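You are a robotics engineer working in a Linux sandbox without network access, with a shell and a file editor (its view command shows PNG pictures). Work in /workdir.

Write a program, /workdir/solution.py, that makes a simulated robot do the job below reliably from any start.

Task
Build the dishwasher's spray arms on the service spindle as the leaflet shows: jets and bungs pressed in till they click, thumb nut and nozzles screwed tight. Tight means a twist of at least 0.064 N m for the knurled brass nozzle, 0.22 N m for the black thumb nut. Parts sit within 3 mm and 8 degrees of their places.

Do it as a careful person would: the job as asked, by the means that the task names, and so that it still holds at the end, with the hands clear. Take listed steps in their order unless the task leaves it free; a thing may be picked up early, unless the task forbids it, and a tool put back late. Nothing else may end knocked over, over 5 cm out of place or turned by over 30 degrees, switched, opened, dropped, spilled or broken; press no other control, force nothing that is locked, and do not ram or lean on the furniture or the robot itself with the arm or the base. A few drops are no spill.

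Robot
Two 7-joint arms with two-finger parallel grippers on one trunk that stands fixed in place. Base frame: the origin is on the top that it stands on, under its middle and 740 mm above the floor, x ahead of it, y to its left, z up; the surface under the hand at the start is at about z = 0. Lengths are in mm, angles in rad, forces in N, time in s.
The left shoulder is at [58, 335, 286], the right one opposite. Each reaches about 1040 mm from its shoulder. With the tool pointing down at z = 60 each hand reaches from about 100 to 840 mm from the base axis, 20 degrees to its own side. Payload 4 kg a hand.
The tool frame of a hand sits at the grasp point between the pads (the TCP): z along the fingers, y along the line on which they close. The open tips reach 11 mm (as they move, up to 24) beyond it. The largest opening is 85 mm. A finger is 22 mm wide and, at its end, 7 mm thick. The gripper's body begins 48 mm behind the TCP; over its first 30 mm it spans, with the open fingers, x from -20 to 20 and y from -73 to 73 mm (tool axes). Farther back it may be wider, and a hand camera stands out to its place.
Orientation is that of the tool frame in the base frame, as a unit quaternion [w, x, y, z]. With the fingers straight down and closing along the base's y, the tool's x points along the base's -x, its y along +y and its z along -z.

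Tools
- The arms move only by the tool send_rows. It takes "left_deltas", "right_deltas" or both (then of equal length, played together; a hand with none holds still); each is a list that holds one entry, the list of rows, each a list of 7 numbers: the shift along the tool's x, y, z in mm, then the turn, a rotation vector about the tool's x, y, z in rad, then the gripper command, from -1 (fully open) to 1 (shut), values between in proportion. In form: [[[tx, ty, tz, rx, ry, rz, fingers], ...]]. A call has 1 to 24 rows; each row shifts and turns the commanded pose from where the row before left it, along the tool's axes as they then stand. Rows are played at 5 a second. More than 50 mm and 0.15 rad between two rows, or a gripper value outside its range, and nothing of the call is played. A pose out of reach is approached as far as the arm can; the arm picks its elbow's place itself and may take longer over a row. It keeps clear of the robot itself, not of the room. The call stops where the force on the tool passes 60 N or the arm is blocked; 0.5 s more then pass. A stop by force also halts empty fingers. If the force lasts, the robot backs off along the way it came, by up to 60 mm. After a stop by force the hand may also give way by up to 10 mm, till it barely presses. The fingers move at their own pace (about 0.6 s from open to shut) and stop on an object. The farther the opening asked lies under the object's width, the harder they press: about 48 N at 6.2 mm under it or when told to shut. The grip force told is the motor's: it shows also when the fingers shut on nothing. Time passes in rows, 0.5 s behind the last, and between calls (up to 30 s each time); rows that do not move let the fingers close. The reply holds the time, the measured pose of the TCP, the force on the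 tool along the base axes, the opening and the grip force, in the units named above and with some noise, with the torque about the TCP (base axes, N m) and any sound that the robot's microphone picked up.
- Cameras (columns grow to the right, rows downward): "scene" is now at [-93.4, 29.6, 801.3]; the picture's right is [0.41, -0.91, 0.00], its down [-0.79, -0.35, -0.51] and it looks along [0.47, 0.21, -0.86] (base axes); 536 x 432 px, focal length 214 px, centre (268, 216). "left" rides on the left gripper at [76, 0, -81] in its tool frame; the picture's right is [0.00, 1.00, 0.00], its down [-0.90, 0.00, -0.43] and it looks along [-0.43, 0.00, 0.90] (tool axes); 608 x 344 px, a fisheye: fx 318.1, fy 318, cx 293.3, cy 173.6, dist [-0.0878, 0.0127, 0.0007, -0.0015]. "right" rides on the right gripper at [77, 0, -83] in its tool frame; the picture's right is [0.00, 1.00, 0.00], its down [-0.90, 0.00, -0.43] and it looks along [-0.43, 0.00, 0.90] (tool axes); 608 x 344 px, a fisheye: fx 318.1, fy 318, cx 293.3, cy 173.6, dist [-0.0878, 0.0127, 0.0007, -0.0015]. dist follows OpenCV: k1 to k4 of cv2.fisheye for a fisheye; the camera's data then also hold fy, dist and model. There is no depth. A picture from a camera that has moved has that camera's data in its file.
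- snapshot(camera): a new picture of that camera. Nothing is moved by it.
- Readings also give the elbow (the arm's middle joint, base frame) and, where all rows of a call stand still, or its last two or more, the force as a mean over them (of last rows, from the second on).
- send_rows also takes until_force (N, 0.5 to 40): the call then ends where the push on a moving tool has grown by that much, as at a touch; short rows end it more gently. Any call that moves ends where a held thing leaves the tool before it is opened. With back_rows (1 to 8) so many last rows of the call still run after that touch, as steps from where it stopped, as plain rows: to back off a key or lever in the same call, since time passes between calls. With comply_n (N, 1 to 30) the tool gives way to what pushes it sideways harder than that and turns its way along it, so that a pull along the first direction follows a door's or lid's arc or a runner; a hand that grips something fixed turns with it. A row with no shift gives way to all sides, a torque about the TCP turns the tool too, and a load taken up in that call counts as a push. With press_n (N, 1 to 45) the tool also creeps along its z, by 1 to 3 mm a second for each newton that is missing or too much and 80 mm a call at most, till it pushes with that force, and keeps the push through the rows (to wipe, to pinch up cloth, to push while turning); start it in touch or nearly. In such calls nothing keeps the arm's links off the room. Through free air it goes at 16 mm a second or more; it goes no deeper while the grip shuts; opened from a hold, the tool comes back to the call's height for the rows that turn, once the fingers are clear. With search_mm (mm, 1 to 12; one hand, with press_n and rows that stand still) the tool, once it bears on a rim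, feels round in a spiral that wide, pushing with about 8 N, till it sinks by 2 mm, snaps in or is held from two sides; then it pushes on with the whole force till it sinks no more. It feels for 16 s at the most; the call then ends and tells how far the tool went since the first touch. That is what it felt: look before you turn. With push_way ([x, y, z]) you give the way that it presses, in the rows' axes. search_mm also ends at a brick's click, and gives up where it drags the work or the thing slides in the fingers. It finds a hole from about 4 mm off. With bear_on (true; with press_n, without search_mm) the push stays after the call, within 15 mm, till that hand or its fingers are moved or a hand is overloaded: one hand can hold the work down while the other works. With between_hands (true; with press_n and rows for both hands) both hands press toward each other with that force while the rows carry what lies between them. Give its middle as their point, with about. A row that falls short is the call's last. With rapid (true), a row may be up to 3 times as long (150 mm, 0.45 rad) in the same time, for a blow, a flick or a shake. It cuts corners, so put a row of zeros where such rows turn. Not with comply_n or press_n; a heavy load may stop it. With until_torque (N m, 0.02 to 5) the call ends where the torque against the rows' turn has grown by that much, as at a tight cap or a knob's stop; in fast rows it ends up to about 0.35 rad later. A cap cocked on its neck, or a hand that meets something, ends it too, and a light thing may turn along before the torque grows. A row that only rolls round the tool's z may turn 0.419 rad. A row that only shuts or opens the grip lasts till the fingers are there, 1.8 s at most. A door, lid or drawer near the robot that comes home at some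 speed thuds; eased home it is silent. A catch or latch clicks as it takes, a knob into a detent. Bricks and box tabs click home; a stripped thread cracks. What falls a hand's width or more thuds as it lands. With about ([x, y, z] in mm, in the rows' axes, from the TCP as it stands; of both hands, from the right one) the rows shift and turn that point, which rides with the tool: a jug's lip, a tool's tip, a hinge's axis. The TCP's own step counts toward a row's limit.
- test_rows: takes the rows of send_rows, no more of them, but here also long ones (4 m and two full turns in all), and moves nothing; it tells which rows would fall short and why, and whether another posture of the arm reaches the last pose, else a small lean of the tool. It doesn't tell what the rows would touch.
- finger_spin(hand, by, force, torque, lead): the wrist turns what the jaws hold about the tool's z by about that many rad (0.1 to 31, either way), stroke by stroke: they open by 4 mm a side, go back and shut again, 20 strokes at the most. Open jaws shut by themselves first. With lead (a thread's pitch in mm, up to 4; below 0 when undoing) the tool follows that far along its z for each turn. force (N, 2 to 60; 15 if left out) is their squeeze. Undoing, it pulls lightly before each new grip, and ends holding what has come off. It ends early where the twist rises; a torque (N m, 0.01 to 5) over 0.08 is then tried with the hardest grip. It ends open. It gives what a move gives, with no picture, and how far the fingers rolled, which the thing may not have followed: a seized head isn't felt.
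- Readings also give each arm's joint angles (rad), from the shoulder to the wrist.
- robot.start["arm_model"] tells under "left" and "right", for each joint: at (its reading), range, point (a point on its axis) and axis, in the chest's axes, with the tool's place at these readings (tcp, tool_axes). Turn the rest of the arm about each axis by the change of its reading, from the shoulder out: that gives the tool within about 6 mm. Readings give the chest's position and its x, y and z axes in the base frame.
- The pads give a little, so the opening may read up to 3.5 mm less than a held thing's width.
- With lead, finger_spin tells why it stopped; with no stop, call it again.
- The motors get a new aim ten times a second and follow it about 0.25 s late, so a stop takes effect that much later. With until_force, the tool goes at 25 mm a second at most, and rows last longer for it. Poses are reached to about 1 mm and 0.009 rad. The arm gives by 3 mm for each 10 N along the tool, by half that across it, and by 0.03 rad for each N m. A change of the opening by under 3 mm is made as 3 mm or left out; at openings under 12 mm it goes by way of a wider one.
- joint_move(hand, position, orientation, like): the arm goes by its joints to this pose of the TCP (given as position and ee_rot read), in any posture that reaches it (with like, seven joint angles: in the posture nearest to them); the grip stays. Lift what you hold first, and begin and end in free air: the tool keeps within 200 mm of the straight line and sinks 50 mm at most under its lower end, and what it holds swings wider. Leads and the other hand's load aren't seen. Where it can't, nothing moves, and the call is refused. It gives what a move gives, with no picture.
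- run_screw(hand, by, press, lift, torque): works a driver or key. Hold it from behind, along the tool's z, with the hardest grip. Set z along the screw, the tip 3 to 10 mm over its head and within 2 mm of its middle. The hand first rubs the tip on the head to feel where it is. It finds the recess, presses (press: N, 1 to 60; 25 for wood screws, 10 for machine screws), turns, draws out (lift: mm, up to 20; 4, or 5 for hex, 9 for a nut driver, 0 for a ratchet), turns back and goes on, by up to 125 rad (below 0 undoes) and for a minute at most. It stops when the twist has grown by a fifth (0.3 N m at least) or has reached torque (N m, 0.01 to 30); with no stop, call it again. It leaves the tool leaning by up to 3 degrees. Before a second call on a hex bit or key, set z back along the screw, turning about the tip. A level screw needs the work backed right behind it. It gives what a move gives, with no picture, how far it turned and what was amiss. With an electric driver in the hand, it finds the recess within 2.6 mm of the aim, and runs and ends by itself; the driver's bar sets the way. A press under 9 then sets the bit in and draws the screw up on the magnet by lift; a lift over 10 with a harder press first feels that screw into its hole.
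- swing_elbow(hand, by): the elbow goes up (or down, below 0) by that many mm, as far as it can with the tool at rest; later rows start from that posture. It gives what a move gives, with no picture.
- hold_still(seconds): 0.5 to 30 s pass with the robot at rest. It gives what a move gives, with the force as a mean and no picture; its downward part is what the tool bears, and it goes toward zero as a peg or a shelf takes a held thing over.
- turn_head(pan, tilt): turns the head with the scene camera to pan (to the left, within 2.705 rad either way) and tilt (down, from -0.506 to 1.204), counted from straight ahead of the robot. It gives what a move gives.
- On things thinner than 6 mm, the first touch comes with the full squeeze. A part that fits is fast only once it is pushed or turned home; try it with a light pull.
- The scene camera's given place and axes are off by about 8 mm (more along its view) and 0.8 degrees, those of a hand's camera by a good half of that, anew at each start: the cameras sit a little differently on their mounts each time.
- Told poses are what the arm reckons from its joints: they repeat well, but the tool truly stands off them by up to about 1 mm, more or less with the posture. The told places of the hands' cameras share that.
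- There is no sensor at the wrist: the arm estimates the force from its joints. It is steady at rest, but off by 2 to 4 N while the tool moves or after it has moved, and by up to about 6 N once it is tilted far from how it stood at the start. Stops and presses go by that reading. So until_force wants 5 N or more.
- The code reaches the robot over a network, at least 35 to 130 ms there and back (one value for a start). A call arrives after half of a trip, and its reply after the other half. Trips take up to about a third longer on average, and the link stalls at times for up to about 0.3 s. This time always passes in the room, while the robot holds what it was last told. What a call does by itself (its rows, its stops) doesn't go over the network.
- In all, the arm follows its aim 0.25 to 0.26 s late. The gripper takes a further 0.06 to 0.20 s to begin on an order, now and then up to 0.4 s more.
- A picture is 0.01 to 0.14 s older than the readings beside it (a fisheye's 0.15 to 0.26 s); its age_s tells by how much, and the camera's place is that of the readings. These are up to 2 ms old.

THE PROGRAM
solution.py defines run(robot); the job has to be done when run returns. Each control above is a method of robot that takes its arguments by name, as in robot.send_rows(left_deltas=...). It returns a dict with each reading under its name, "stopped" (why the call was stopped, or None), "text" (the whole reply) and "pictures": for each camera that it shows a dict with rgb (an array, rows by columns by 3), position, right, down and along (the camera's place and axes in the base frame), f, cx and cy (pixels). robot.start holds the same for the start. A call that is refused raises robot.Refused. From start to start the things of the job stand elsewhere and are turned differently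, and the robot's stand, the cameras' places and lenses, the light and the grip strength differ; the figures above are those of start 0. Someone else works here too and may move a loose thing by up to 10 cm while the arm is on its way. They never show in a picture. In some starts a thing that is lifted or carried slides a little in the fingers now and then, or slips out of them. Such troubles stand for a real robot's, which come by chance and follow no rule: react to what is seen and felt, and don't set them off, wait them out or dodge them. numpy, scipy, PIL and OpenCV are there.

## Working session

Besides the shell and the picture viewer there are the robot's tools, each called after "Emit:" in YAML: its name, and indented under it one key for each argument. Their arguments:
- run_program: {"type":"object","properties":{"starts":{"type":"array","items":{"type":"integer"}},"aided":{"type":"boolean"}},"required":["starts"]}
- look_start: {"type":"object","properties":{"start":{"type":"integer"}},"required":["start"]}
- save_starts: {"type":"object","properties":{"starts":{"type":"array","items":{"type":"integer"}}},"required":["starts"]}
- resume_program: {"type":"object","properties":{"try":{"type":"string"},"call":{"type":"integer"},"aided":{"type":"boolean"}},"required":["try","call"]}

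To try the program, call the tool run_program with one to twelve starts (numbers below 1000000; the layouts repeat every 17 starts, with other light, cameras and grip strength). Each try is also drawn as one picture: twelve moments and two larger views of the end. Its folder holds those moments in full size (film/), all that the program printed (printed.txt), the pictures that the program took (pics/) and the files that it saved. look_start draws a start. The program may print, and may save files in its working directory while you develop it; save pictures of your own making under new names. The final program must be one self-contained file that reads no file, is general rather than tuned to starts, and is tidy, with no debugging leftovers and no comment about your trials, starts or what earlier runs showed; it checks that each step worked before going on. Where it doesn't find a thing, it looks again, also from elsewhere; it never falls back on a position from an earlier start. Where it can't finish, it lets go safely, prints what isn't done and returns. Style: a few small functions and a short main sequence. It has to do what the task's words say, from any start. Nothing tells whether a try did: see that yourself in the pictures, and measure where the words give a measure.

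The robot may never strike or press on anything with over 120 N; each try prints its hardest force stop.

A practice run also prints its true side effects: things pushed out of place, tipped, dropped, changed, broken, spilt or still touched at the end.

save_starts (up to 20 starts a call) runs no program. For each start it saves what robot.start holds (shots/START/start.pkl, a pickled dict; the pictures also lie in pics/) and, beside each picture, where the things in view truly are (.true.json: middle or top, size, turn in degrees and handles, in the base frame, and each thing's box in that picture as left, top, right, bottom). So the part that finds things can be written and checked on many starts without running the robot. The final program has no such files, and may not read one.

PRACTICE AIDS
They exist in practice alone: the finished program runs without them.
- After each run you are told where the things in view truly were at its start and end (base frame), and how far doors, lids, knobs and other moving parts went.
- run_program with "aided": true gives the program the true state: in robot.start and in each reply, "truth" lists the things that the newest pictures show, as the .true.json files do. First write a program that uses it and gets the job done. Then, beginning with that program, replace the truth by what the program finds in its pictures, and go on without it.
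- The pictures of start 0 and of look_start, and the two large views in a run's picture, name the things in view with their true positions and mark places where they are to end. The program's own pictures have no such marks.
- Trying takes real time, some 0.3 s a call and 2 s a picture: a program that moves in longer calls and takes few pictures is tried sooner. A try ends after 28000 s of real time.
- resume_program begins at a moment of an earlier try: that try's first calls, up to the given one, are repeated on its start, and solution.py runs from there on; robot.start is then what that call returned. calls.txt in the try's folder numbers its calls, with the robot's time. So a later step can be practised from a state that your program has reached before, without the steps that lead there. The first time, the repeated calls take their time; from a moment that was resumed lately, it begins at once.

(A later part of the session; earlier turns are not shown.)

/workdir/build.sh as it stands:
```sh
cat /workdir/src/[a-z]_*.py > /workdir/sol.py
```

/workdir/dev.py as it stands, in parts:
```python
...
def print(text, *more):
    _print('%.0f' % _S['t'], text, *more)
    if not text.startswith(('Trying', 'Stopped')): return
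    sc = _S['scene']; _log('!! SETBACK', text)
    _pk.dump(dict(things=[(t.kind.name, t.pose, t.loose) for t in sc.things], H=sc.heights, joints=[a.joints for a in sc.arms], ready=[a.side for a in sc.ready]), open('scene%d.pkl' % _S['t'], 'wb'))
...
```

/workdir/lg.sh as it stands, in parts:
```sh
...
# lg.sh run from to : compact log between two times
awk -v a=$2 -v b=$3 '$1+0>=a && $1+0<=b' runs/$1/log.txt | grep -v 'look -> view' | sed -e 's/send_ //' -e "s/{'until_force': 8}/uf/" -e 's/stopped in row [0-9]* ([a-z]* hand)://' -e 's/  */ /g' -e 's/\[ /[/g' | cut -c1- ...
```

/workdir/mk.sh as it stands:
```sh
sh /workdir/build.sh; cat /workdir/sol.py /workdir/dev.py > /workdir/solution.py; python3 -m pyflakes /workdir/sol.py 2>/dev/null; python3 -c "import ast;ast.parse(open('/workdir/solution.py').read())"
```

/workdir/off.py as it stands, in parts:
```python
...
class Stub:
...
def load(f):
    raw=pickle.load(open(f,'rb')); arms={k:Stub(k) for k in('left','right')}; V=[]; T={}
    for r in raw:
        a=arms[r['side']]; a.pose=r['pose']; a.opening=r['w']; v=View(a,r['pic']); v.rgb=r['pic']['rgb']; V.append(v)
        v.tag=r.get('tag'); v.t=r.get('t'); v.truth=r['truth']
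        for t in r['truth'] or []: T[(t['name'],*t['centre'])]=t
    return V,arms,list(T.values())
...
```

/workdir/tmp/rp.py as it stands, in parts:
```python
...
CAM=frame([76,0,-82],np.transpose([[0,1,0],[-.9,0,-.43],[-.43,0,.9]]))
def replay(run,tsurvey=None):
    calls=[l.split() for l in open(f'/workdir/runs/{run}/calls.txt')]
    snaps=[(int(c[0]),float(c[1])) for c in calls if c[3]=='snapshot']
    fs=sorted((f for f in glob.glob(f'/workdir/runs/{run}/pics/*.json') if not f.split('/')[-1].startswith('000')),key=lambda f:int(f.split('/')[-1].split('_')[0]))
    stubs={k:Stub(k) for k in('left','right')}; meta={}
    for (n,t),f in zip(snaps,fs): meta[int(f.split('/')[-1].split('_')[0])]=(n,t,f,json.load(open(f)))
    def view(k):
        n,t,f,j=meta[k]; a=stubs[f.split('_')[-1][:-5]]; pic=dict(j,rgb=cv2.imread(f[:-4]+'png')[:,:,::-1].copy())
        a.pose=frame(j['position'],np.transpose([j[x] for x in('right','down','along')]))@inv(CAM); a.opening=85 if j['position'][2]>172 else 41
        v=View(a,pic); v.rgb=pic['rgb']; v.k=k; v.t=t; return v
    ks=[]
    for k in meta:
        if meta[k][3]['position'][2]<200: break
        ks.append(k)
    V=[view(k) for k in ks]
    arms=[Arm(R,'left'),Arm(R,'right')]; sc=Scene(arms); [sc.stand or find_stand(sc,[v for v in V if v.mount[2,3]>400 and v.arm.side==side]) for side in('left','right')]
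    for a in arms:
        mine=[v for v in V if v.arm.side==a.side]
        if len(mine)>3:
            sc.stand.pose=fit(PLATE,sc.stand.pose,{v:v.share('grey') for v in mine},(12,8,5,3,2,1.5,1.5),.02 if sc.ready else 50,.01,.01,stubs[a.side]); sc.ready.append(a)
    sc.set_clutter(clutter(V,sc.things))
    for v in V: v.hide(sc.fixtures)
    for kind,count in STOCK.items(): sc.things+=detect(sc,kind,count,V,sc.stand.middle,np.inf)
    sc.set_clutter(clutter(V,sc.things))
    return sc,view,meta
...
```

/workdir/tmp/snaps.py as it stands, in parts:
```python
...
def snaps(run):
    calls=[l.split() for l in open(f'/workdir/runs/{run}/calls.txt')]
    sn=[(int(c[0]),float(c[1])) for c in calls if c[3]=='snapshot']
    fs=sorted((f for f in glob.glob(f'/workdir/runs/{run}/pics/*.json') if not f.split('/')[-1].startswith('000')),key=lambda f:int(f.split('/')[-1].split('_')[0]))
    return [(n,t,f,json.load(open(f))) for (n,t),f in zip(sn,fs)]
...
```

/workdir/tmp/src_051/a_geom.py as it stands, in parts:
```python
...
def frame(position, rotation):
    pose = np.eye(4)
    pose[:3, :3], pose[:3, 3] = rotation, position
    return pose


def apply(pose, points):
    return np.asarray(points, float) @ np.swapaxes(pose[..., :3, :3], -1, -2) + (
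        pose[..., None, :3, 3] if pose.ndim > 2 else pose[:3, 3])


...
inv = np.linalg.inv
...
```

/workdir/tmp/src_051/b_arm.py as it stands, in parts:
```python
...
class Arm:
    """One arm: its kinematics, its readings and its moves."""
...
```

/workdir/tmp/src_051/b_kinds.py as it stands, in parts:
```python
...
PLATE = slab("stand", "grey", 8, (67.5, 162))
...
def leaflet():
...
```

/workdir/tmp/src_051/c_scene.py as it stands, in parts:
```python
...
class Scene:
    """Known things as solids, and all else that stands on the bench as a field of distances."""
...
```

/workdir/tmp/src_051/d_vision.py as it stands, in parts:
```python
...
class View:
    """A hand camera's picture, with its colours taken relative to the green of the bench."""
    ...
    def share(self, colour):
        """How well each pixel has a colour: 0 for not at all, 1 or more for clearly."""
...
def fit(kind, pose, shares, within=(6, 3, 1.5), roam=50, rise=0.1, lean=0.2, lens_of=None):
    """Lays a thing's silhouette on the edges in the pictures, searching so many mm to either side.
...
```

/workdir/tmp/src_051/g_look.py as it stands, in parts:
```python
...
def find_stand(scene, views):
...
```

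```bash
cd /workdir && sed -n '274,309p;337,409p' runs/051_start182/calls.txt | awk '{printf "%s:%s:%s ", $1,$2,substr($4,1,4)} END{print ""}'; python3 - <<'E'
import cv2,numpy as np
ims=[]
for n in '315_left','351_left','354_left','370_left','381_left','454_left','458_left','464_right','478_right':
    im=cv2.imread(f'/workdir/runs/051_start182/pics/{n}.png'); cv2.putText(im,n,(60,20),0,.6,(0,255,255),2); ims.append(im)
cv2.imwrite('/workdir/tmp/s182.png',cv2.resize(np.vstack([np.hstack(ims[i:i+3]) for i in range(0,9,3)]),None,fx=.9,fy=.9,interpolation=cv2.INTER_AREA))
E
cat dev.py
```

```text
274:528.0:send 275:528.4:snap 276:529.4:send 277:531.0:send 278:532.6:send 279:533.6:send 280:534.8:send 281:538.3:join 282:539.5:send 283:540.7:send 284:541.9:send 285:543.1:send 286:544.3:send 287:550.4:join 288:551.6:send 289:553.5:send 290:554.5:send 291:555.8:send 292:557.1:send 293:558.4:send 294:559.6:send 295:560.9:send 296:562.1:send 297:563.5:send 298:564.8:join 299:566.0:join 300:567.5:join 301:568.7:join 302:569.7:send 303:571.3:send 304:572.2:send 305:573.4:send 306:575.4:send 307:585.7:join 308:587.1:send 309:587.5:snap 337:651.0:send 338:651.4:snap 339:652.5:send 340:654.0:send 341:655.0:send 342:656.2:send 343:657.4:send 344:661.0:join 345:662.2:send 346:664.0:send 347:665.2:send 348:667.4:send 349:669.5:send 350:671.7:send 351:672.7:send 352:673.7:send 353:674.7:send 354:675.6:send 355:676.8:send 356:678.0:send 357:679.3:send 358:680.1:send 359:683.2:join 360:684.4:send 361:686.1:send 362:687.3:send 363:689.5:send 364:691.6:send 365:693.8:send 366:695.0:send 367:696.2:send 368:697.4:send 369:698.5:send 370:699.7:send 371:701.1:send 372:702.3:send 373:703.7:send 374:705.4:join 375:706.6:send 376:708.0:send 377:710.2:send 378:712.4:send 379:714.5:send 380:715.7:send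 381:716.9:send 382:718.1:send 383:719.2:send 384:720.6:send 385:721.8:send 386:722.6:send 387:728.2:join 388:729.4:send 389:731.0:send 390:732.2:send 391:733.4:send 392:737.8:join 393:739.0:send 394:740.9:send 395:742.1:send 396:743.4:send 397:744.7:send 398:746.0:send 399:747.2:send 400:748.5:send 401:749.8:send 402:751.1:send 403:752.2:send 404:753.2:send 405:754.6:send 406:759.8:join 407:761.4:send 408:761.8:snap 409:767.7:join 


# ======== development tail (logging only) ========
import pickle as _pk, traceback as _tb
np.set_printoptions(precision=1, suppress=True, linewidth=170)
_L = open('log.txt', 'w', buffering=1); _S = dict(t=0, n=0, views=[], truth=None)
import builtins as _b
def _log(*a): _b.print('%7.1f' % _S['t'], *a, file=_L)
_print = _b.print
def print(text, *more):
    _print('%.0f' % _S['t'], text, *more)
    if not text.startswith(('Trying', 'Stopped')): return
    sc = _S['scene']; _log('!! SETBACK', text)
    _pk.dump(dict(things=[(t.kind.name, t.pose, t.loose) for t in sc.things], H=sc.heights, joints=[a.joints for a in sc.arms], ready=[a.side for a in sc.ready]), open('scene%d.pkl' % _S['t'], 'wb'))
class _Proxy:
    def __init__(s, r): s._r = r; s.start = r.start; s.Refused = r.Refused
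    def __getattr__(s, name):
        def call(**k):
            _S['n'] += 1
            try: o = getattr(s._r, name)(**k)
            except s.Refused as e: _log('   #%d' % _S['n'], name, 'REFUSED', e); raise
            _S['t'] = o.get('time', _S['t'])
            if name == 'snapshot': _S['truth'] = o.get('truth'); _S['pic'] = o['pictures'][k['camera']]; return o
            side = k.get('hand') or ('left' if 'left_deltas' in k else 'right')
            ex = ' | '.join(l for l in o['text'].split('\n') if not l.startswith(('left_', 'right_', 'chest', 'head', 'time')) and 'joints allow' not in l)
            ex = ex.replace("the force on the tool changed by as much as was asked; the commanded pose now lies on the row's line, as far along as the tool got", 'FORCE')
            opts = {a: (np.round(b, 2).tolist() if not isinstance(b, str) else b) for a, b in k.items() if a not in ('hand', 'left_deltas', 'right_deltas', 'position', 'orientation', 'like', 'push_way')}
            _log('   #%d' % _S['n'], name[:5], side[0], opts or '', np.array(o[side + '_position']), 'F', np.array(o[side + '_force']), 'w', o[side + '_opening'], 'g%.0f' % o[side + '_grasp_force'], ex[:330])
            return o
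        return call
def _true(kind, near):
    c = [t for t in _S['truth'] or [] if kind.name in t['name'] and 'leaf' not in t['name']]
    if not c: return ''
    t = min(c, key=lambda t: np.linalg.norm(np.array(t['centre']) - near))
    return 'TRUE err %s tilt %d yaw %d' % (near - t['centre'], t['tilt'], t['yaw'])
def _th(t): return '%s %s tilt %.0f hd %.1f' % (t.kind.name, t.middle, angle(t.pose[:3, 2], UP), heading(-t.pose[:3, 2] if t.kind.round else t.pose[:3, 0]))
def _wrap(name, before=None, after=None):
    f = globals()[name]
    def g(*a, **k):
        if before: _log(name, before(*a, **k))
        t = time.process_time(); r = f(*a, **k)
        if after: _log(name, '->', after(r, *a, **k), '(%.1fs)' % (time.process_time() - t))
        return r
    globals()[name] = g
def _carry(c, *a): return c and '%s by %s tilt %.0f/%.0f grip %.1f cost %.1f/%.1f spare %.0f/%.0f to %s' % (_th(c.thing), c.take.arm.side, angle(c.take.pose[:3, 2], -UP), angle(c.leave.pose[:3, 2], -UP), c.grip.cost, c.take.cost, c.leave.cost, c.take.opening - c.grip.width, c.leave.opening - c.grip.width, c.leave.pose[:3, 3])
def _keep(v, arm):
    _S['views'].append(dict(side=arm.side, pic=dict(_S['pic']), pose=arm.pose, w=arm.opening, truth=_S['truth'], lens=arm.lens, time=_S['t'], n=_S['n'])); return 'view %d' % (len(_S['views']) - 1)
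_wrap('look', after=_keep)
_wrap('plan_raking', after=lambda c, *a: c and _carry(c) + ' aside %s' % c.leave.aside); _wrap('follow', lambda sc, t, v: t.middle, lambda r, sc, t, v: t.middle); _wrap('plan_building', after=_carry); _wrap('plan_moving', after=_carry)
_wrap('survey', after=lambda r, sc: '\n' + '\n'.join('      ' + _th(t) for t in sc.things) + '\n' + str([(a.side, a.lens[:3, 3]) for a in sc.ready]))
_wrap('seek', lambda sc, l: (l.kind.name, l.middle), lambda r, sc, l: _th(sc.things[-1]) + ' score %.2f ' % sc.things[-1].score + _true(l.kind, sc.things[-1].middle))
_wrap('close_look', after=lambda r, sc, arm, t: '%s %s' % (_th(t), _true(t.kind, t.middle)))
_wrap('insert', lambda sc, c, s: (s.kind.name, s.x, s.y, c.leave.pose[:3, 3]))
_wrap('hand_over', lambda sc, c: c.leave.pose[:3, 3])
for _n in ('bed_in', 'press_home', 'screw_tight', 'fit_part', 'clear_seat'): _wrap(_n, lambda sc, s: (s.kind.name, s.x, s.y))
_wrap('put_down', lambda sc, l: l.pose[:3, 3]); _wrap('wiggle', lambda *a: ''); _wrap('take', lambda sc, c: c.take.pose[:3, 3])
_wrap('survey', lambda sc: _S.update(scene=sc))
_run = run
def run(robot):
    try: _run(_Proxy(robot))
    except Exception: _log(_tb.format_exc()); raise
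    finally: _pk.dump(_S['views'], open('views.pkl', 'wb')); print('time %.0f, cpu %.0f' % (_S['t'], time.process_time()))
```

View /workdir/tmp/s182.png

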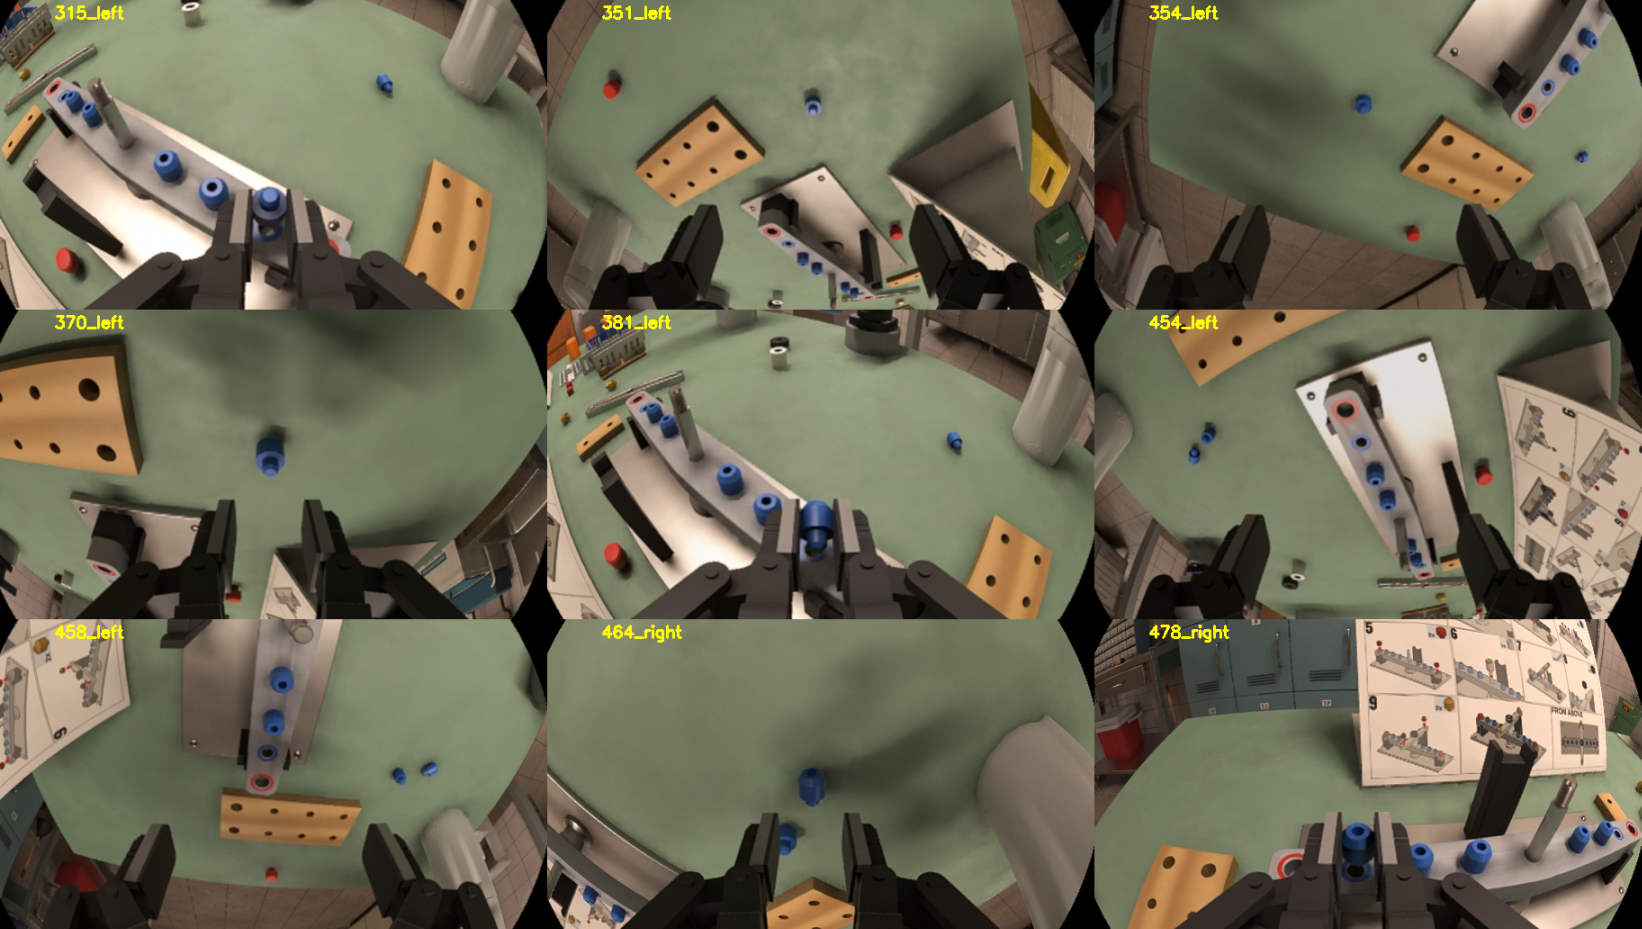

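```bash
cd /workdir && sh mk.sh; python3 tmp/snaps.py 051_start178 850 1400 tmp/s178.png 3 | cut -c1-70 | paste - - | head -20
```

```text
427 864.2 474_left.json [438. 123. 199.] looks at [314.  16.]	444 912.2 492_left.json [ 179. -167.  248.] looks at [ -3. -61.]
450 929.0 499_right.json [181. 152. 247.] looks at [-1. 47.]	456 966.9 505_left.json [ 182. -164.  248.] looks at [ -4. -65.]
462 988.2 512_right.json [179. 157. 247.] looks at [ 0. 44.]	468 1023.2 518_left.json [ 169. -154.  282.] looks at [ 48. -93.]
474 1038.8 525_right.json [169. 170. 247.] looks at [ 5. 38.]	477 1063.6 528_right.json [-39. 168. 311.] looks at [ 18. 164.]
484 1081.7 535_right.json [147. 192. 247.] looks at [16. 27.]	490 1119.7 542_left.json [ 171. -148.  282.] looks at [ 48. -93.]
496 1138.2 548_right.json [168. 171. 247.] looks at [ 5. 37.]	499 1161.8 551_right.json [-33. 194. 392.] looks at [ 35. 171.]
502 1168.3 555_right.json [135. 201. 247.] looks at [21. 22.]	507 1197.3 560_right.json [-34. 188. 391.] looks at [ 36. 168.]
510 1204.4 563_right.json [173. 165. 248.] looks at [ 3. 40.]	516 1234.5 570_left.json [184. 144. 247.] looks at [-5. 48.]
522 1252.0 576_right.json [ 65. 222. 328.] looks at [ 56. -57.]	528 1287.6 582_left.json [193. 121. 248.] looks at [-10.  61.]
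534 1302.4 589_right.json [ 78. 222. 328.] looks at [ 41. -57.]	537 1324.9 592_right.json [-38. 178. 311.] looks at [ 20. 168.]
540 1332.4 595_right.json [149. 189. 247.] looks at [12. 27.]	546 1362.2 601_left.json [ 198. -171.  247.] looks at [ -13. -183.]
```

Emit:
run_program:
  starts: [182]

```text
start 182: the program ran to its end; ended at 1415 s after 555 calls; force stops 0; side effects: none; picture: runs/052_start182/film.png
truly, at the start (base frame, mm): bearing ring middle [145.0, 49.0, 5.0], turned -57.0 degrees; grey wash arm middle [282.0, 16.0, 11.0], turned 94.0 degrees; spacer sleeve middle [174.0, -63.0, 15.0], turned -6.0 degrees; steel rinse arm middle [371.0, -222.0, 7.0], turned 152.0 degrees; blue jet middle [205.0, 382.0, 8.0], turned 60.0 degrees; blue jet middle [509.0, 258.0, 8.0], turned -106.0 degrees; blue jet middle [471.0, 193.0, 16.0], turned -64.0 degrees; blue jet middle [176.0, 212.0, 8.0], turned 44.0 degrees; blue jet middle [224.0, 216.0, 8.0], turned -179.0 degrees; blue jet middle [424.0, 257.0, 8.0], turned -73.0 degrees; red bung middle [499.0, 55.0, 11.0], turned 38.0 degrees; red bung middle [339.0, 465.0, 11.0], turned 69.0 degrees; knurled brass nozzle middle [395.0, -3.0, 18.0], turned 107.0 degrees; knurled brass nozzle middle [454.0, 104.0, 18.0], turned 68.0 degrees; black thumb nut middle [119.0, -117.0, 9.0], turned 27.0 degrees; spray arm leaflet middle [645.0, -24.0, 133.0], turned -85.0 degrees
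truly, at the end (base frame, mm): grey wash arm middle [390.0, 70.0, 48.0], turned 90.0 degrees; spacer sleeve middle [390.0, 70.0, 74.0], turned -109.0 degrees; steel rinse arm middle [390.0, 70.0, 96.0], turned 180.0 degrees; blue jet middle [389.0, -43.0, 63.0], turned -73.0 degrees; blue jet middle [390.0, -10.0, 63.0], turned -20.0 degrees; blue jet middle [390.0, 25.0, 63.0], turned -131.0 degrees; red bung middle [391.0, 216.0, 61.0], turned 6.0 degrees; red bung middle [389.0, -76.0, 61.0], turned -107.0 degrees; knurled brass nozzle middle [307.0, 70.0, 109.0], turned 50.0 degrees; knurled brass nozzle middle [473.0, 70.0, 109.0], turned -93.0 degrees; black thumb nut middle [390.0, 70.0, 112.0], turned -63.0 degrees; small blue beaker rack middle [312.0, -720.0, 57.0], turned -90.0 degrees; long divider middle [335.0, -522.0, 36.0], turned 0.0 degrees; orange beaker middle [262.0, -925.0, 40.0], turned 0.0 degrees; orange beaker middle [350.0, -925.0, 40.0], turned 0.0 degrees; short divider middle [335.0, -470.0, 36.0], turned 0.0 degrees
299 Trying again, as the jet does not lie as it did.
1415 time 1415, cpu 75
```

```bash
cd /workdir && cat > solution.py <<'E'
def run(robot):
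    print(" | ".join(l for l in robot.start["text"].split("\n") if not l.startswith(("chest", "head")) and "joint angles" not in l and "elbow" not in l)[:900])
E
```

```text
(no output)
```

Emit:
resume_program:
  try: "051_start182"
  call: 358

```text
start 182: the program ran to its end; ended at 680 s after 0 calls; force stops 0; side effects: none; picture: runs/053_start182/film.png
truly, at the start (base frame, mm): bearing ring middle [145.0, 49.0, 5.0], turned -57.0 degrees; grey wash arm middle [282.0, 16.0, 11.0], turned 94.0 degrees; spacer sleeve middle [174.0, -63.0, 15.0], turned -6.0 degrees; steel rinse arm middle [371.0, -222.0, 7.0], turned 152.0 degrees; blue jet middle [205.0, 382.0, 8.0], turned 60.0 degrees; blue jet middle [509.0, 258.0, 8.0], turned -106.0 degrees; blue jet middle [471.0, 193.0, 16.0], turned -64.0 degrees; blue jet middle [176.0, 212.0, 8.0], turned 44.0 degrees; blue jet middle [224.0, 216.0, 8.0], turned -179.0 degrees; blue jet middle [424.0, 257.0, 8.0], turned -73.0 degrees; red bung middle [499.0, 55.0, 11.0], turned 38.0 degrees; red bung middle [339.0, 465.0, 11.0], turned 69.0 degrees; knurled brass nozzle middle [395.0, -3.0, 18.0], turned 107.0 degrees; knurled brass nozzle middle [454.0, 104.0, 18.0], turned 68.0 degrees; black thumb nut middle [119.0, -117.0, 9.0], turned 27.0 degrees; spray arm leaflet middle [645.0, -24.0, 133.0], turned -85.0 degrees
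truly, at the end (base frame, mm): bearing ring middle [390.0, 70.0, 33.0], turned 2.0 degrees; grey wash arm middle [390.0, 70.0, 48.0], turned 90.0 degrees; spacer sleeve middle [174.0, -63.0, 15.0], turned -6.0 degrees; steel rinse arm middle [371.0, -222.0, 7.0], turned 152.0 degrees; blue jet middle [392.0, 186.0, 67.0], turned 131.0 degrees; blue jet middle [390.0, 115.0, 63.0], turned 40.0 degrees; blue jet middle [390.0, -10.0, 63.0], turned -54.0 degrees; blue jet middle [176.0, 212.0, 8.0], turned 44.0 degrees; blue jet middle [390.0, 150.0, 63.0], turned 38.0 degrees; blue jet middle [390.0, 25.0, 63.0], turned -129.0 degrees; red bung middle [499.0, 55.0, 11.0], turned 38.0 degrees; red bung middle [339.0, 465.0, 11.0], turned 69.0 degrees; knurled brass nozzle middle [390.0, -318.0, 10.0], turned 60.0 degrees; knurled brass nozzle middle [509.0, -323.0, 10.0], turned -120.0 degrees; black thumb nut middle [119.0, -117.0, 9.0], turned 27.0 degrees; small blue beaker rack middle [312.0, -720.0, 57.0], turned -90.0 degrees
time: 680.1 | left_position: [388.6, 182.8, 178.4] | left_ee_rot: [0.0, 0.002, 1.0, 0.002] | left_force: [-1.1, 1.6, -2.0] | left_wrist_torque: [-0.33, -0.11, 0.04] | left_opening: 0.0 | left_grasp_force: 35.2 | right_position: [240.0, -700.3, 340.0] | right_ee_rot: [0.0, 1.0, 0.002, 0.0] | right_force: [1.3, -0.2, -1.3] | right_wrist_torque: [0.15, 0.22, 0.05] | right_opening: 0.0 | right_grasp_force: 33.8 | left joints allow a turn about the tool's z of: [1.745, -6.283]
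```

View /workdir/tmp/s178.png

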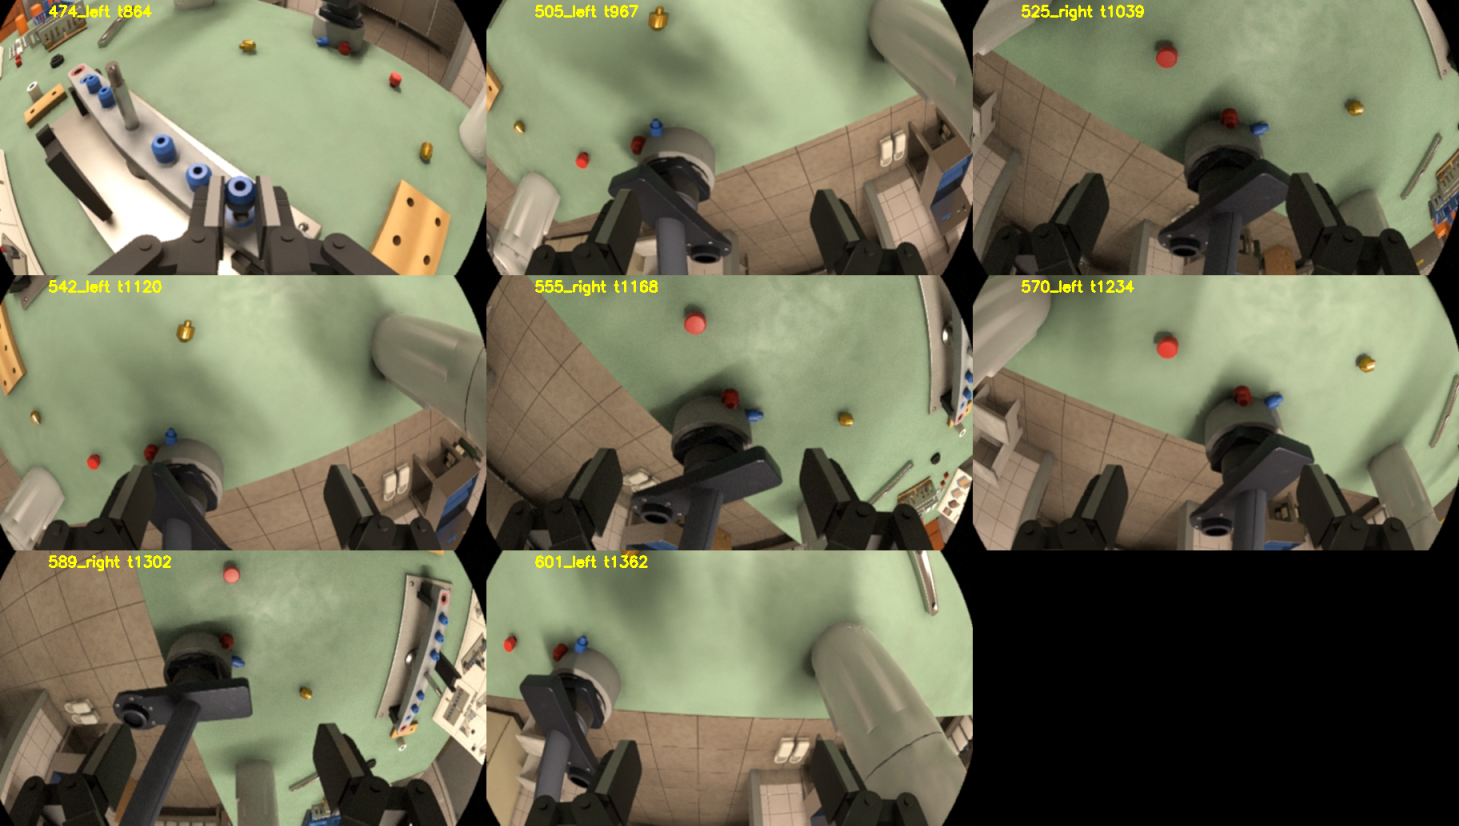

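Emit:
resume_program:
  try: "051_start182"
  call: 382

```text
start 182: the program ran to its end; ended at 718 s after 0 calls; force stops 1, the hardest at 122 N; side effects: wa arm is still touched; picture: runs/054_start182/film.png
truly, at the start (base frame, mm): bearing ring middle [145.0, 49.0, 5.0], turned -57.0 degrees; grey wash arm middle [282.0, 16.0, 11.0], turned 94.0 degrees; spacer sleeve middle [174.0, -63.0, 15.0], turned -6.0 degrees; steel rinse arm middle [371.0, -222.0, 7.0], turned 152.0 degrees; blue jet middle [205.0, 382.0, 8.0], turned 60.0 degrees; blue jet middle [509.0, 258.0, 8.0], turned -106.0 degrees; blue jet middle [471.0, 193.0, 16.0], turned -64.0 degrees; blue jet middle [176.0, 212.0, 8.0], turned 44.0 degrees; blue jet middle [224.0, 216.0, 8.0], turned -179.0 degrees; blue jet middle [424.0, 257.0, 8.0], turned -73.0 degrees; red bung middle [499.0, 55.0, 11.0], turned 38.0 degrees; red bung middle [339.0, 465.0, 11.0], turned 69.0 degrees; knurled brass nozzle middle [395.0, -3.0, 18.0], turned 107.0 degrees; knurled brass nozzle middle [454.0, 104.0, 18.0], turned 68.0 degrees; black thumb nut middle [119.0, -117.0, 9.0], turned 27.0 degrees; spray arm leaflet middle [645.0, -24.0, 133.0], turned -85.0 degrees
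truly, at the end (base frame, mm): 
time: 718.1 | left_position: [389.9, 182.3, 82.5] | left_ee_rot: [0.003, -0.258, 0.966, -0.003] | left_force: [-9.3, 3.4, 53.4] | left_wrist_torque: [-0.08, 0.31, 0.04] | left_opening: 0.0 | left_grasp_force: 36.6 | right_position: [239.8, -700.4, 339.9] | right_ee_rot: [-0.001, 1.0, 0.003, 0.0] | right_force: [1.7, -0.1, -1.3] | right_wrist_torque: [0.15, 0.27, 0.0] | right_opening: 0.0 | right_grasp_force: 33.8 | left joints allow a turn about the tool's z of: [2.094, -6.283] | stops so far: 1, the hardest at 122 N
```

```bash
cd /workdir; ls runs/054_start182 runs/054_start182/pics | head -20
```

```text
runs/054_start182:
calls.txt
film
film.png
printed.txt
solution.pyls: cannot access 'runs/054_start182/pics': No such file or directory
```

```bash
cd /workdir && cp tmp/solution_051.py solution.py && cat > tmp/ih.py <<'E'
# in-hand pictures (the snapshot before an insertion) of plain runs
import sys,cv2,numpy as np
from snaps import snaps
def inhand(run):
    calls=[l.split() for l in open(f'/workdir/runs/{run}/calls.txt')]; out=[]
    for n,t,f,j in snaps(run):
        if n+3<len(calls) and n>45 and 110<j['position'][2]<235:
            im=cv2.imread(f[:-4]+'png'); c=im[195:260,280:310].astype(float); b,g,r=c[...,0],c[...,1],c[...,2]
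            side=im[225:260,255:272].mean(),im[225:260,318:335].mean()
            if ((b>r+25).mean()>.3 or (r>g+40).mean()>.3): out.append((t,f,im))
    return out
if __name__=='__main__':
    rows=[]
    for run in sys.argv[2:]:
        cs=[]
        for t,f,im in inhand(run)[:12]:
            c=cv2.resize(im[170:290,255:335],None,fx=1.6,fy=1.6,interpolation=cv2.INTER_CUBIC); cv2.putText(c,run[-3:]+' '+f.split('/')[-1][:3],(2,14),0,.5,(0,255,255),1); cs.append(c)
        while len(cs)<12: cs.append(cs[0]*0)
        rows.append(np.hstack(cs))
    cv2.imwrite(sys.argv[1],np.vstack(rows))
E
cd tmp && python3 ih.py ih.png 050_start173 050_start175 051_start180 051_start182 051_start190; cd ..; for r in runs/04[0-9]_* runs/052_*; do [ -f $r/log.txt ] && echo $r $(grep -c "'press_n': 25" $r/log.txt) $(grep -c "'press_n': 35" $r/log.txt) $(grep -c "'press_n': 45" $r/log.txt); done | awk '$2>5{printf "%s/%s/%s ",$2,$3,$4}'
```

```text
8/1/1 8/1/0 8/0/0 8/3/1 8/1/0 8/2/0 8/0/0 8/1/0 8/0/0 
```

View /workdir/tmp/ih.png

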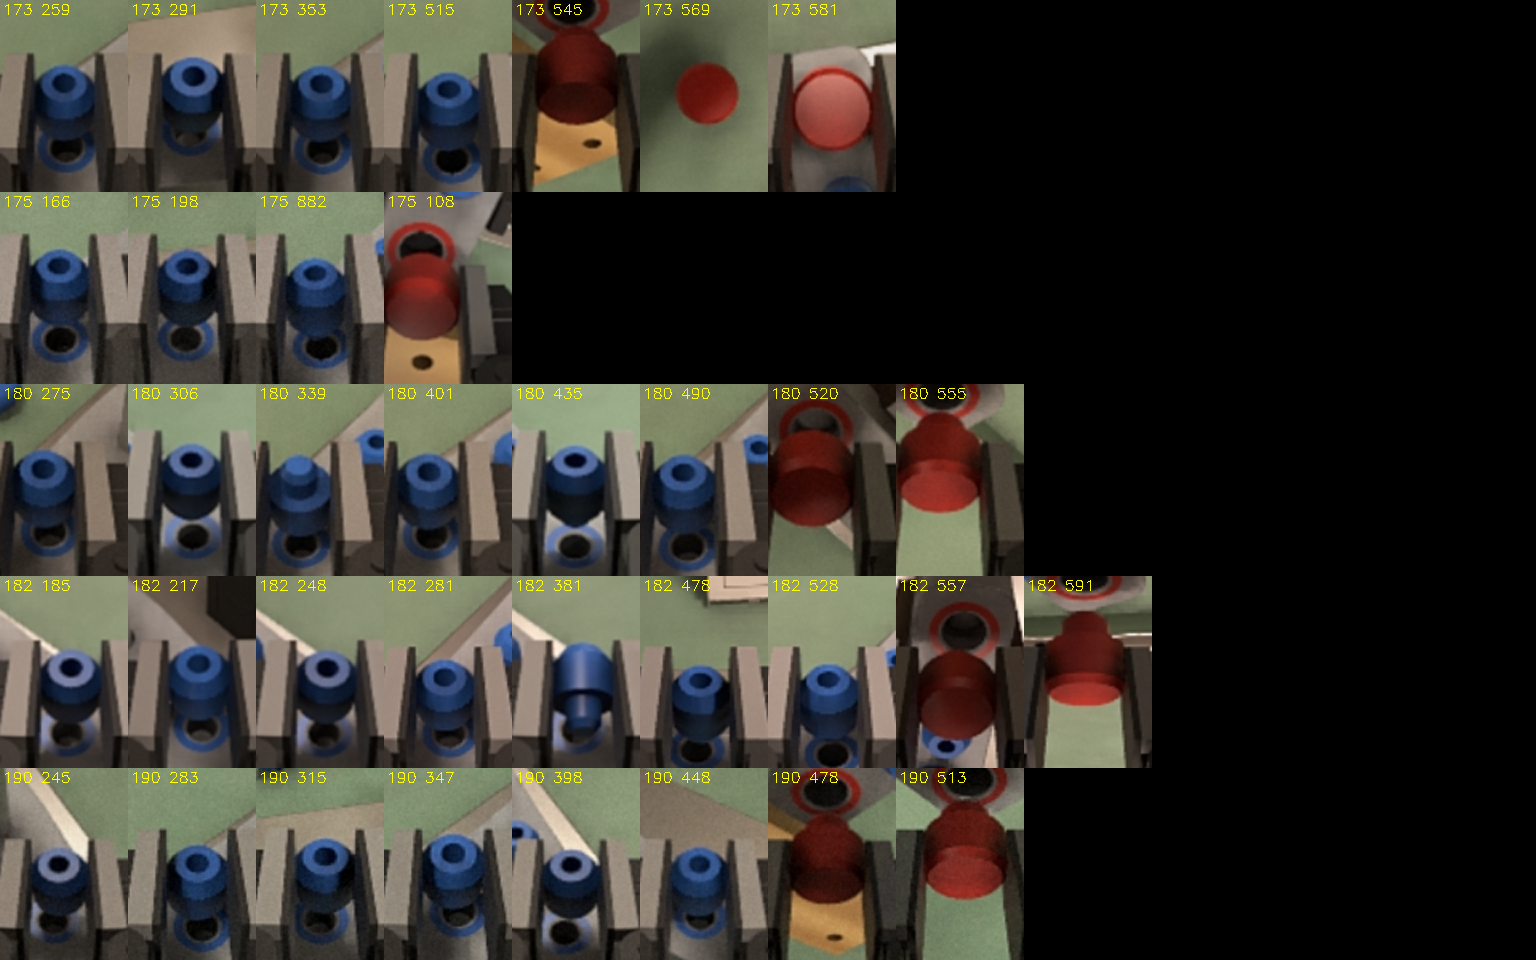

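```bash
cd /workdir && cat > solution.py <<'E'
def run(robot):
    print(" | ".join(l for l in robot.start["text"].split("\n") if not l.startswith(("chest", "head", "right")) and "joint" not in l and "elbow" not in l)[:900])
E
```

```text
(no output)
```

Emit:
resume_program:
  try: "051_start182"
  call: 371

```text
start 182: the program ran to its end; ended at 701 s after 0 calls; force stops 1, the hardest at 122 N; side effects: wa arm is still touched; picture: runs/055_start182/film.png
truly, at the start (base frame, mm): bearing ring middle [145.0, 49.0, 5.0], turned -57.0 degrees; grey wash arm middle [282.0, 16.0, 11.0], turned 94.0 degrees; spacer sleeve middle [174.0, -63.0, 15.0], turned -6.0 degrees; steel rinse arm middle [371.0, -222.0, 7.0], turned 152.0 degrees; blue jet middle [205.0, 382.0, 8.0], turned 60.0 degrees; blue jet middle [509.0, 258.0, 8.0], turned -106.0 degrees; blue jet middle [471.0, 193.0, 16.0], turned -64.0 degrees; blue jet middle [176.0, 212.0, 8.0], turned 44.0 degrees; blue jet middle [224.0, 216.0, 8.0], turned -179.0 degrees; blue jet middle [424.0, 257.0, 8.0], turned -73.0 degrees; red bung middle [499.0, 55.0, 11.0], turned 38.0 degrees; red bung middle [339.0, 465.0, 11.0], turned 69.0 degrees; knurled brass nozzle middle [395.0, -3.0, 18.0], turned 107.0 degrees; knurled brass nozzle middle [454.0, 104.0, 18.0], turned 68.0 degrees; black thumb nut middle [119.0, -117.0, 9.0], turned 27.0 degrees; spray arm leaflet middle [645.0, -24.0, 133.0], turned -85.0 degrees
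truly, at the end (base frame, mm): grey wash arm middle [390.0, 70.0, 48.0], turned 90.0 degrees; spacer sleeve middle [174.0, -63.0, 15.0], turned -6.0 degrees; steel rinse arm middle [371.0, -222.0, 7.0], turned 152.0 degrees; blue jet middle [200.0, 231.0, 14.0], turned 77.0 degrees; blue jet middle [391.0, 115.0, 63.0], turned 40.0 degrees; blue jet middle [390.0, -10.0, 63.0], turned -54.0 degrees; blue jet middle [176.0, 212.0, 8.0], turned 44.0 degrees; blue jet middle [391.0, 150.0, 63.0], turned 38.0 degrees; blue jet middle [390.0, 25.0, 63.0], turned -129.0 degrees; red bung middle [339.0, 465.0, 11.0], turned 69.0 degrees; knurled brass nozzle middle [390.0, -318.0, 10.0], turned 60.0 degrees; knurled brass nozzle middle [509.0, -323.0, 10.0], turned -120.0 degrees; black thumb nut middle [119.0, -117.0, 9.0], turned 27.0 degrees; spray arm leaflet middle [645.0, -24.0, 133.0], turned -85.0 degrees; small blue beaker rack middle [312.0, -720.0, 57.0], turned -90.0 degrees; long divider middle [335.0, -522.0, 36.0], turned 0.0 degrees
time: 701.1 | left_position: [401.2, 168.1, 84.5] | left_ee_rot: [0.003, -0.342, 0.94, -0.01] | left_force: [1.6, -2.7, 0.0] | left_wrist_torque: [0.31, 0.24, -0.07] | left_opening: 0.0 | left_grasp_force: 35.2 | stops so far: 1, the hardest at 122 N | stopped in row 3 (left hand): the force on the tool passed its limit at 122 N (the readings are from after the stop); the commanded pose is now the measured one
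```

```bash
cd /workdir; cp tmp/solution_051.py solution.py; grep -A9 "press_home" runs/052_start182/log.txt | grep -v "^--" | sed -e 's/  */ /g' -e 's/stopped in row [0-9]* ([a-z]* hand)://' | cut -c1-150 | head -42
```

```text
 356.2 press_home ('jet', 0, 45)
 359.0 #178 joint l [371.5 122.6 215.4] F [-0.5 0.5 1.8] w 30.4 g0 
 361.4 #179 joint l [389.2 114.6 178.4] F [-0.6 -0.9 -0.6] w 30.4 g0 
 362.6 #180 send_ l [389.4 114.8 109.9] F [-0.9 0. -1.3] w 0.0 g34 
 364.4 #181 send_ l {'until_force': 8} [389.9 114.1 99.2] F [-1.5 0. -0.9] w 0.0 g33  FORCE
 365.5 #182 send_ l {'until_force': 8} [389.6 114.4 99.2] F [-0.8 -0.8 -1.9] w 0.0 g37  FORCE
 367.7 #183 send_ l {'press_n': 25} [389.9 114.5 97.8] F [-4.9 3.5 24.6] w 0.0 g37 heard: snap
 368.7 #184 send_ l [389.1 114.4 98.1] F [-0.5 -0.8 -0.3] w 0.0 g33 
 369.8 #185 send_ l [388.8 115. 167. ] F [-0.1 -0.6 -2.7] w 0.0 g33 
 370.8 #186 send_ l [389.1 114.5 178.4] F [ 0. 0.3 -1.6] w 0.0 g33 
 407.0 press_home ('jet', 0, -45)
 410.6 #207 joint l [373.7 49.5 207.6] F [-2.5 2.3 -5.4] w 30.4 g0 
 413.7 #208 joint l [389. 25. 179.3] F [-2.4 0.2 -0.1] w 30.4 g0 
 414.9 #209 send_ l [388.5 24.7 108.8] F [-1.6 -0.7 0.4] w 0.0 g38 
 416.4 #210 send_ l {'until_force': 8} [389.7 24.3 99.1] F [-1. 1.6 -0.1] w 0.0 g37  FORCE
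 417.6 #211 send_ l {'until_force': 8} [389.9 23.9 99.1] F [-0.9 1.1 0.4] w 0.0 g37  FORCE
 419.7 #212 send_ l {'press_n': 25} [390. 24.1 97.7] F [-6. 4.5 25.4] w 0.0 g37 heard: snap
 420.7 #213 send_ l [389.6 24.5 97.9] F [-0.1 -0.6 1.3] w 0.0 g37 
 421.9 #214 send_ l [389.6 24.1 166.8] F [ 0.5 0.4 -1.5] w 0.0 g38 
 423.1 #215 send_ l [389.8 24.4 179.1] F [-0.9 0.4 -1.4] w 0.0 g38 
 454.5 press_home ('jet', 0, 80)
 456.9 #236 joint l [373.8 154.8 218.4] F [-2.7 -0.2 0.4] w 30.4 g0 
 459.3 #237 joint l [389.4 149.4 178.9] F [-1.6 0.9 -1.6] w 30.4 g0 
 460.5 #238 send_ l [388.9 149.6 108.9] F [-1.5 0.6 -0.3] w 0.0 g38 
 462.0 #239 send_ l {'until_force': 8} [389.9 150.4 99. ] F [0.2 0.3 0.2] w 0.0 g37  FORCE
 463.1 #240 send_ l {'until_force': 8} [389.8 150. 99. ] F [-0.9 0.8 0.5] w 0.0 g37  FORCE
 465.3 #241 send_ l {'press_n': 25} [390. 150.1 97.8] F [-6. 3.7 24.9] w 0.0 g37 heard: snap
 466.5 #242 send_ l [389.4 150.5 98.6] F [-1.6 0.4 -0.4] w 0.0 g38 
 467.8 #243 send_ l [389.9 149.8 168.3] F [-0.8 0.8 -1.8] w 0.0 g38 
 469.0 #244 send_ l [389.2 150.1 180.5] F [-2.1 1. -2. ] w 0.0 g37 
 507.5 press_home ('jet', 0, -80)
 510.1 #267 joint r [358.6 -31.5 124.1] F [ 0.8 -2.2 -0.3] w 30.4 g0 
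 511.9 #268 joint r [388.8 -10.2 179.2] F [ 0.7 -1.8 -1.9] w 30.4 g0 
 513.1 #269 send_ r [389.2 -10.3 108.4] F [ 0.7 -1.1 -2.1] w 0.0 g34 
 514.7 #270 send_ r {'until_force': 8} [389.6 -9.7 99.8] F [ 1.2 -1. -0.6] w 0.0 g37  FORCE
 515.9 #271 send_ r {'until_force': 8} [389.4 -10. 99.8] F [ 1.5 -0.9 -1.5] w 0.0 g37  FORCE
 518.1 #272 send_ r {'press_n': 25} [389.8 -9.7 98.4] F [-3.4 -5. 25.3] w 0.0 g37 heard: snap
 519.0 #273 send_ r [389.7 -10. 98.6] F [ 1.5 -0.7 3.3] w 0.0 g37 
 520.2 #274 send_ r [388.5 -10.6 165.2] F [ 1.3 0.1 -1.2] w 0.0 g33 
 521.2 #275 send_ r [389. -10.2 176.9] F [ 1.6 0.4 -1.4] w 0.0 g33 
 560.5 press_home ('jet', 0, 113)
 562.1 #297 joint r [371. 184.8 233.4] F [-0.3 1.2 -4.9] w 23.6 g0 
```

```bash
cd /workdir && ls -d runs/04[4-9]_* runs/05[01]_* | wc -l && cat > tmp/bo1.py <<'E'
# collects the in-hand pictures of jets, with the pose they should have
from rp import *
def collect(run):
    calls=[l.split() for l in open(f'/workdir/runs/{run}/calls.txt')]
    snaps=[(int(c[0]),float(c[1])) for c in calls if c[3]=='snapshot']
    fs=sorted((f for f in glob.glob(f'/workdir/runs/{run}/pics/*.json') if not f.split('/')[-1].startswith('000')),key=lambda f:int(f.split('/')[-1].split('_')[0]))
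    stubs={k:Stub(k) for k in('left','right')}; M=[(n,f,json.load(open(f))) for (n,t),f in zip(snaps,fs)]
    def view(f,j,w):
        a=stubs[f.split('_')[-1][:-5]]; pic=dict(j,rgb=cv2.imread(f[:-4]+'png')[:,:,::-1].copy())
        a.pose=frame(j['position'],np.transpose([j[x] for x in('right','down','along')]))@inv(CAM); a.opening=w
        v=View(a,pic); v.rgb=pic['rgb']; return v
    V=[]
    for n,f,j in M:
        if j['position'][2]<200: break
        V.append(view(f,j,85))
    sc=Scene([Arm(R,'left'),Arm(R,'right')]); [sc.stand or find_stand(sc,[v for v in V if v.mount[2,3]>400 and v.arm.side==side]) for side in('left','right')]
    for a in sc.arms:
        mine=[v for v in V if v.arm.side==a.side]
        if len(mine)>3:
            sc.stand.pose=fit(PLATE,sc.stand.pose,{v:v.share('grey') for v in mine},(12,8,5,3,2,1.5,1.5),.02 if sc.ready else 50,.01,.01,stubs[a.side]); sc.ready.append(a)
    out=[]
    for n,f,j in M[len(V):]:
        tool=frame(j['position'],np.transpose([j[x] for x in('right','down','along')]))@inv(CAM)
        for seat in leaflet()[2:8]:
            pose=seat.pose(sc.stand,69)
            if np.linalg.norm(apply(pose,[0,0,15])-apply(tool,[0,0,12]))<17:
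                v=view(f,j,15); v.arm=type('A',(),dict(lens=v.arm.lens,side=v.arm.side))
                out.append(dict(name=run[-3:]+' '+f.split('/')[-1].split('_')[0],pose=pose,tool=tool,cam=v.pose,focal=v.focal,centre=v.centre,bend=v.bend,light=v.light[140:300,220:370].copy(),blue=v.share('blue')[140:300,220:370].copy(),rgb=v.rgb[140:300,220:370].copy())); break
    return out
D=[]
for run in sys.argv[2:]:
    try: D+=collect(run.split('/')[-1])
    except Exception as e: print(run,repr(e))
pickle.dump(D,open(sys.argv[1],'wb')); print(len(D))
E
(timeout 560 python3 tmp/bo1.py tmp/bo_a.pkl runs/050_* runs/046_* &  timeout 560 python3 tmp/bo1.py tmp/bo_b.pkl runs/051_* runs/048_*; wait)
```

```text
73
147
153
```

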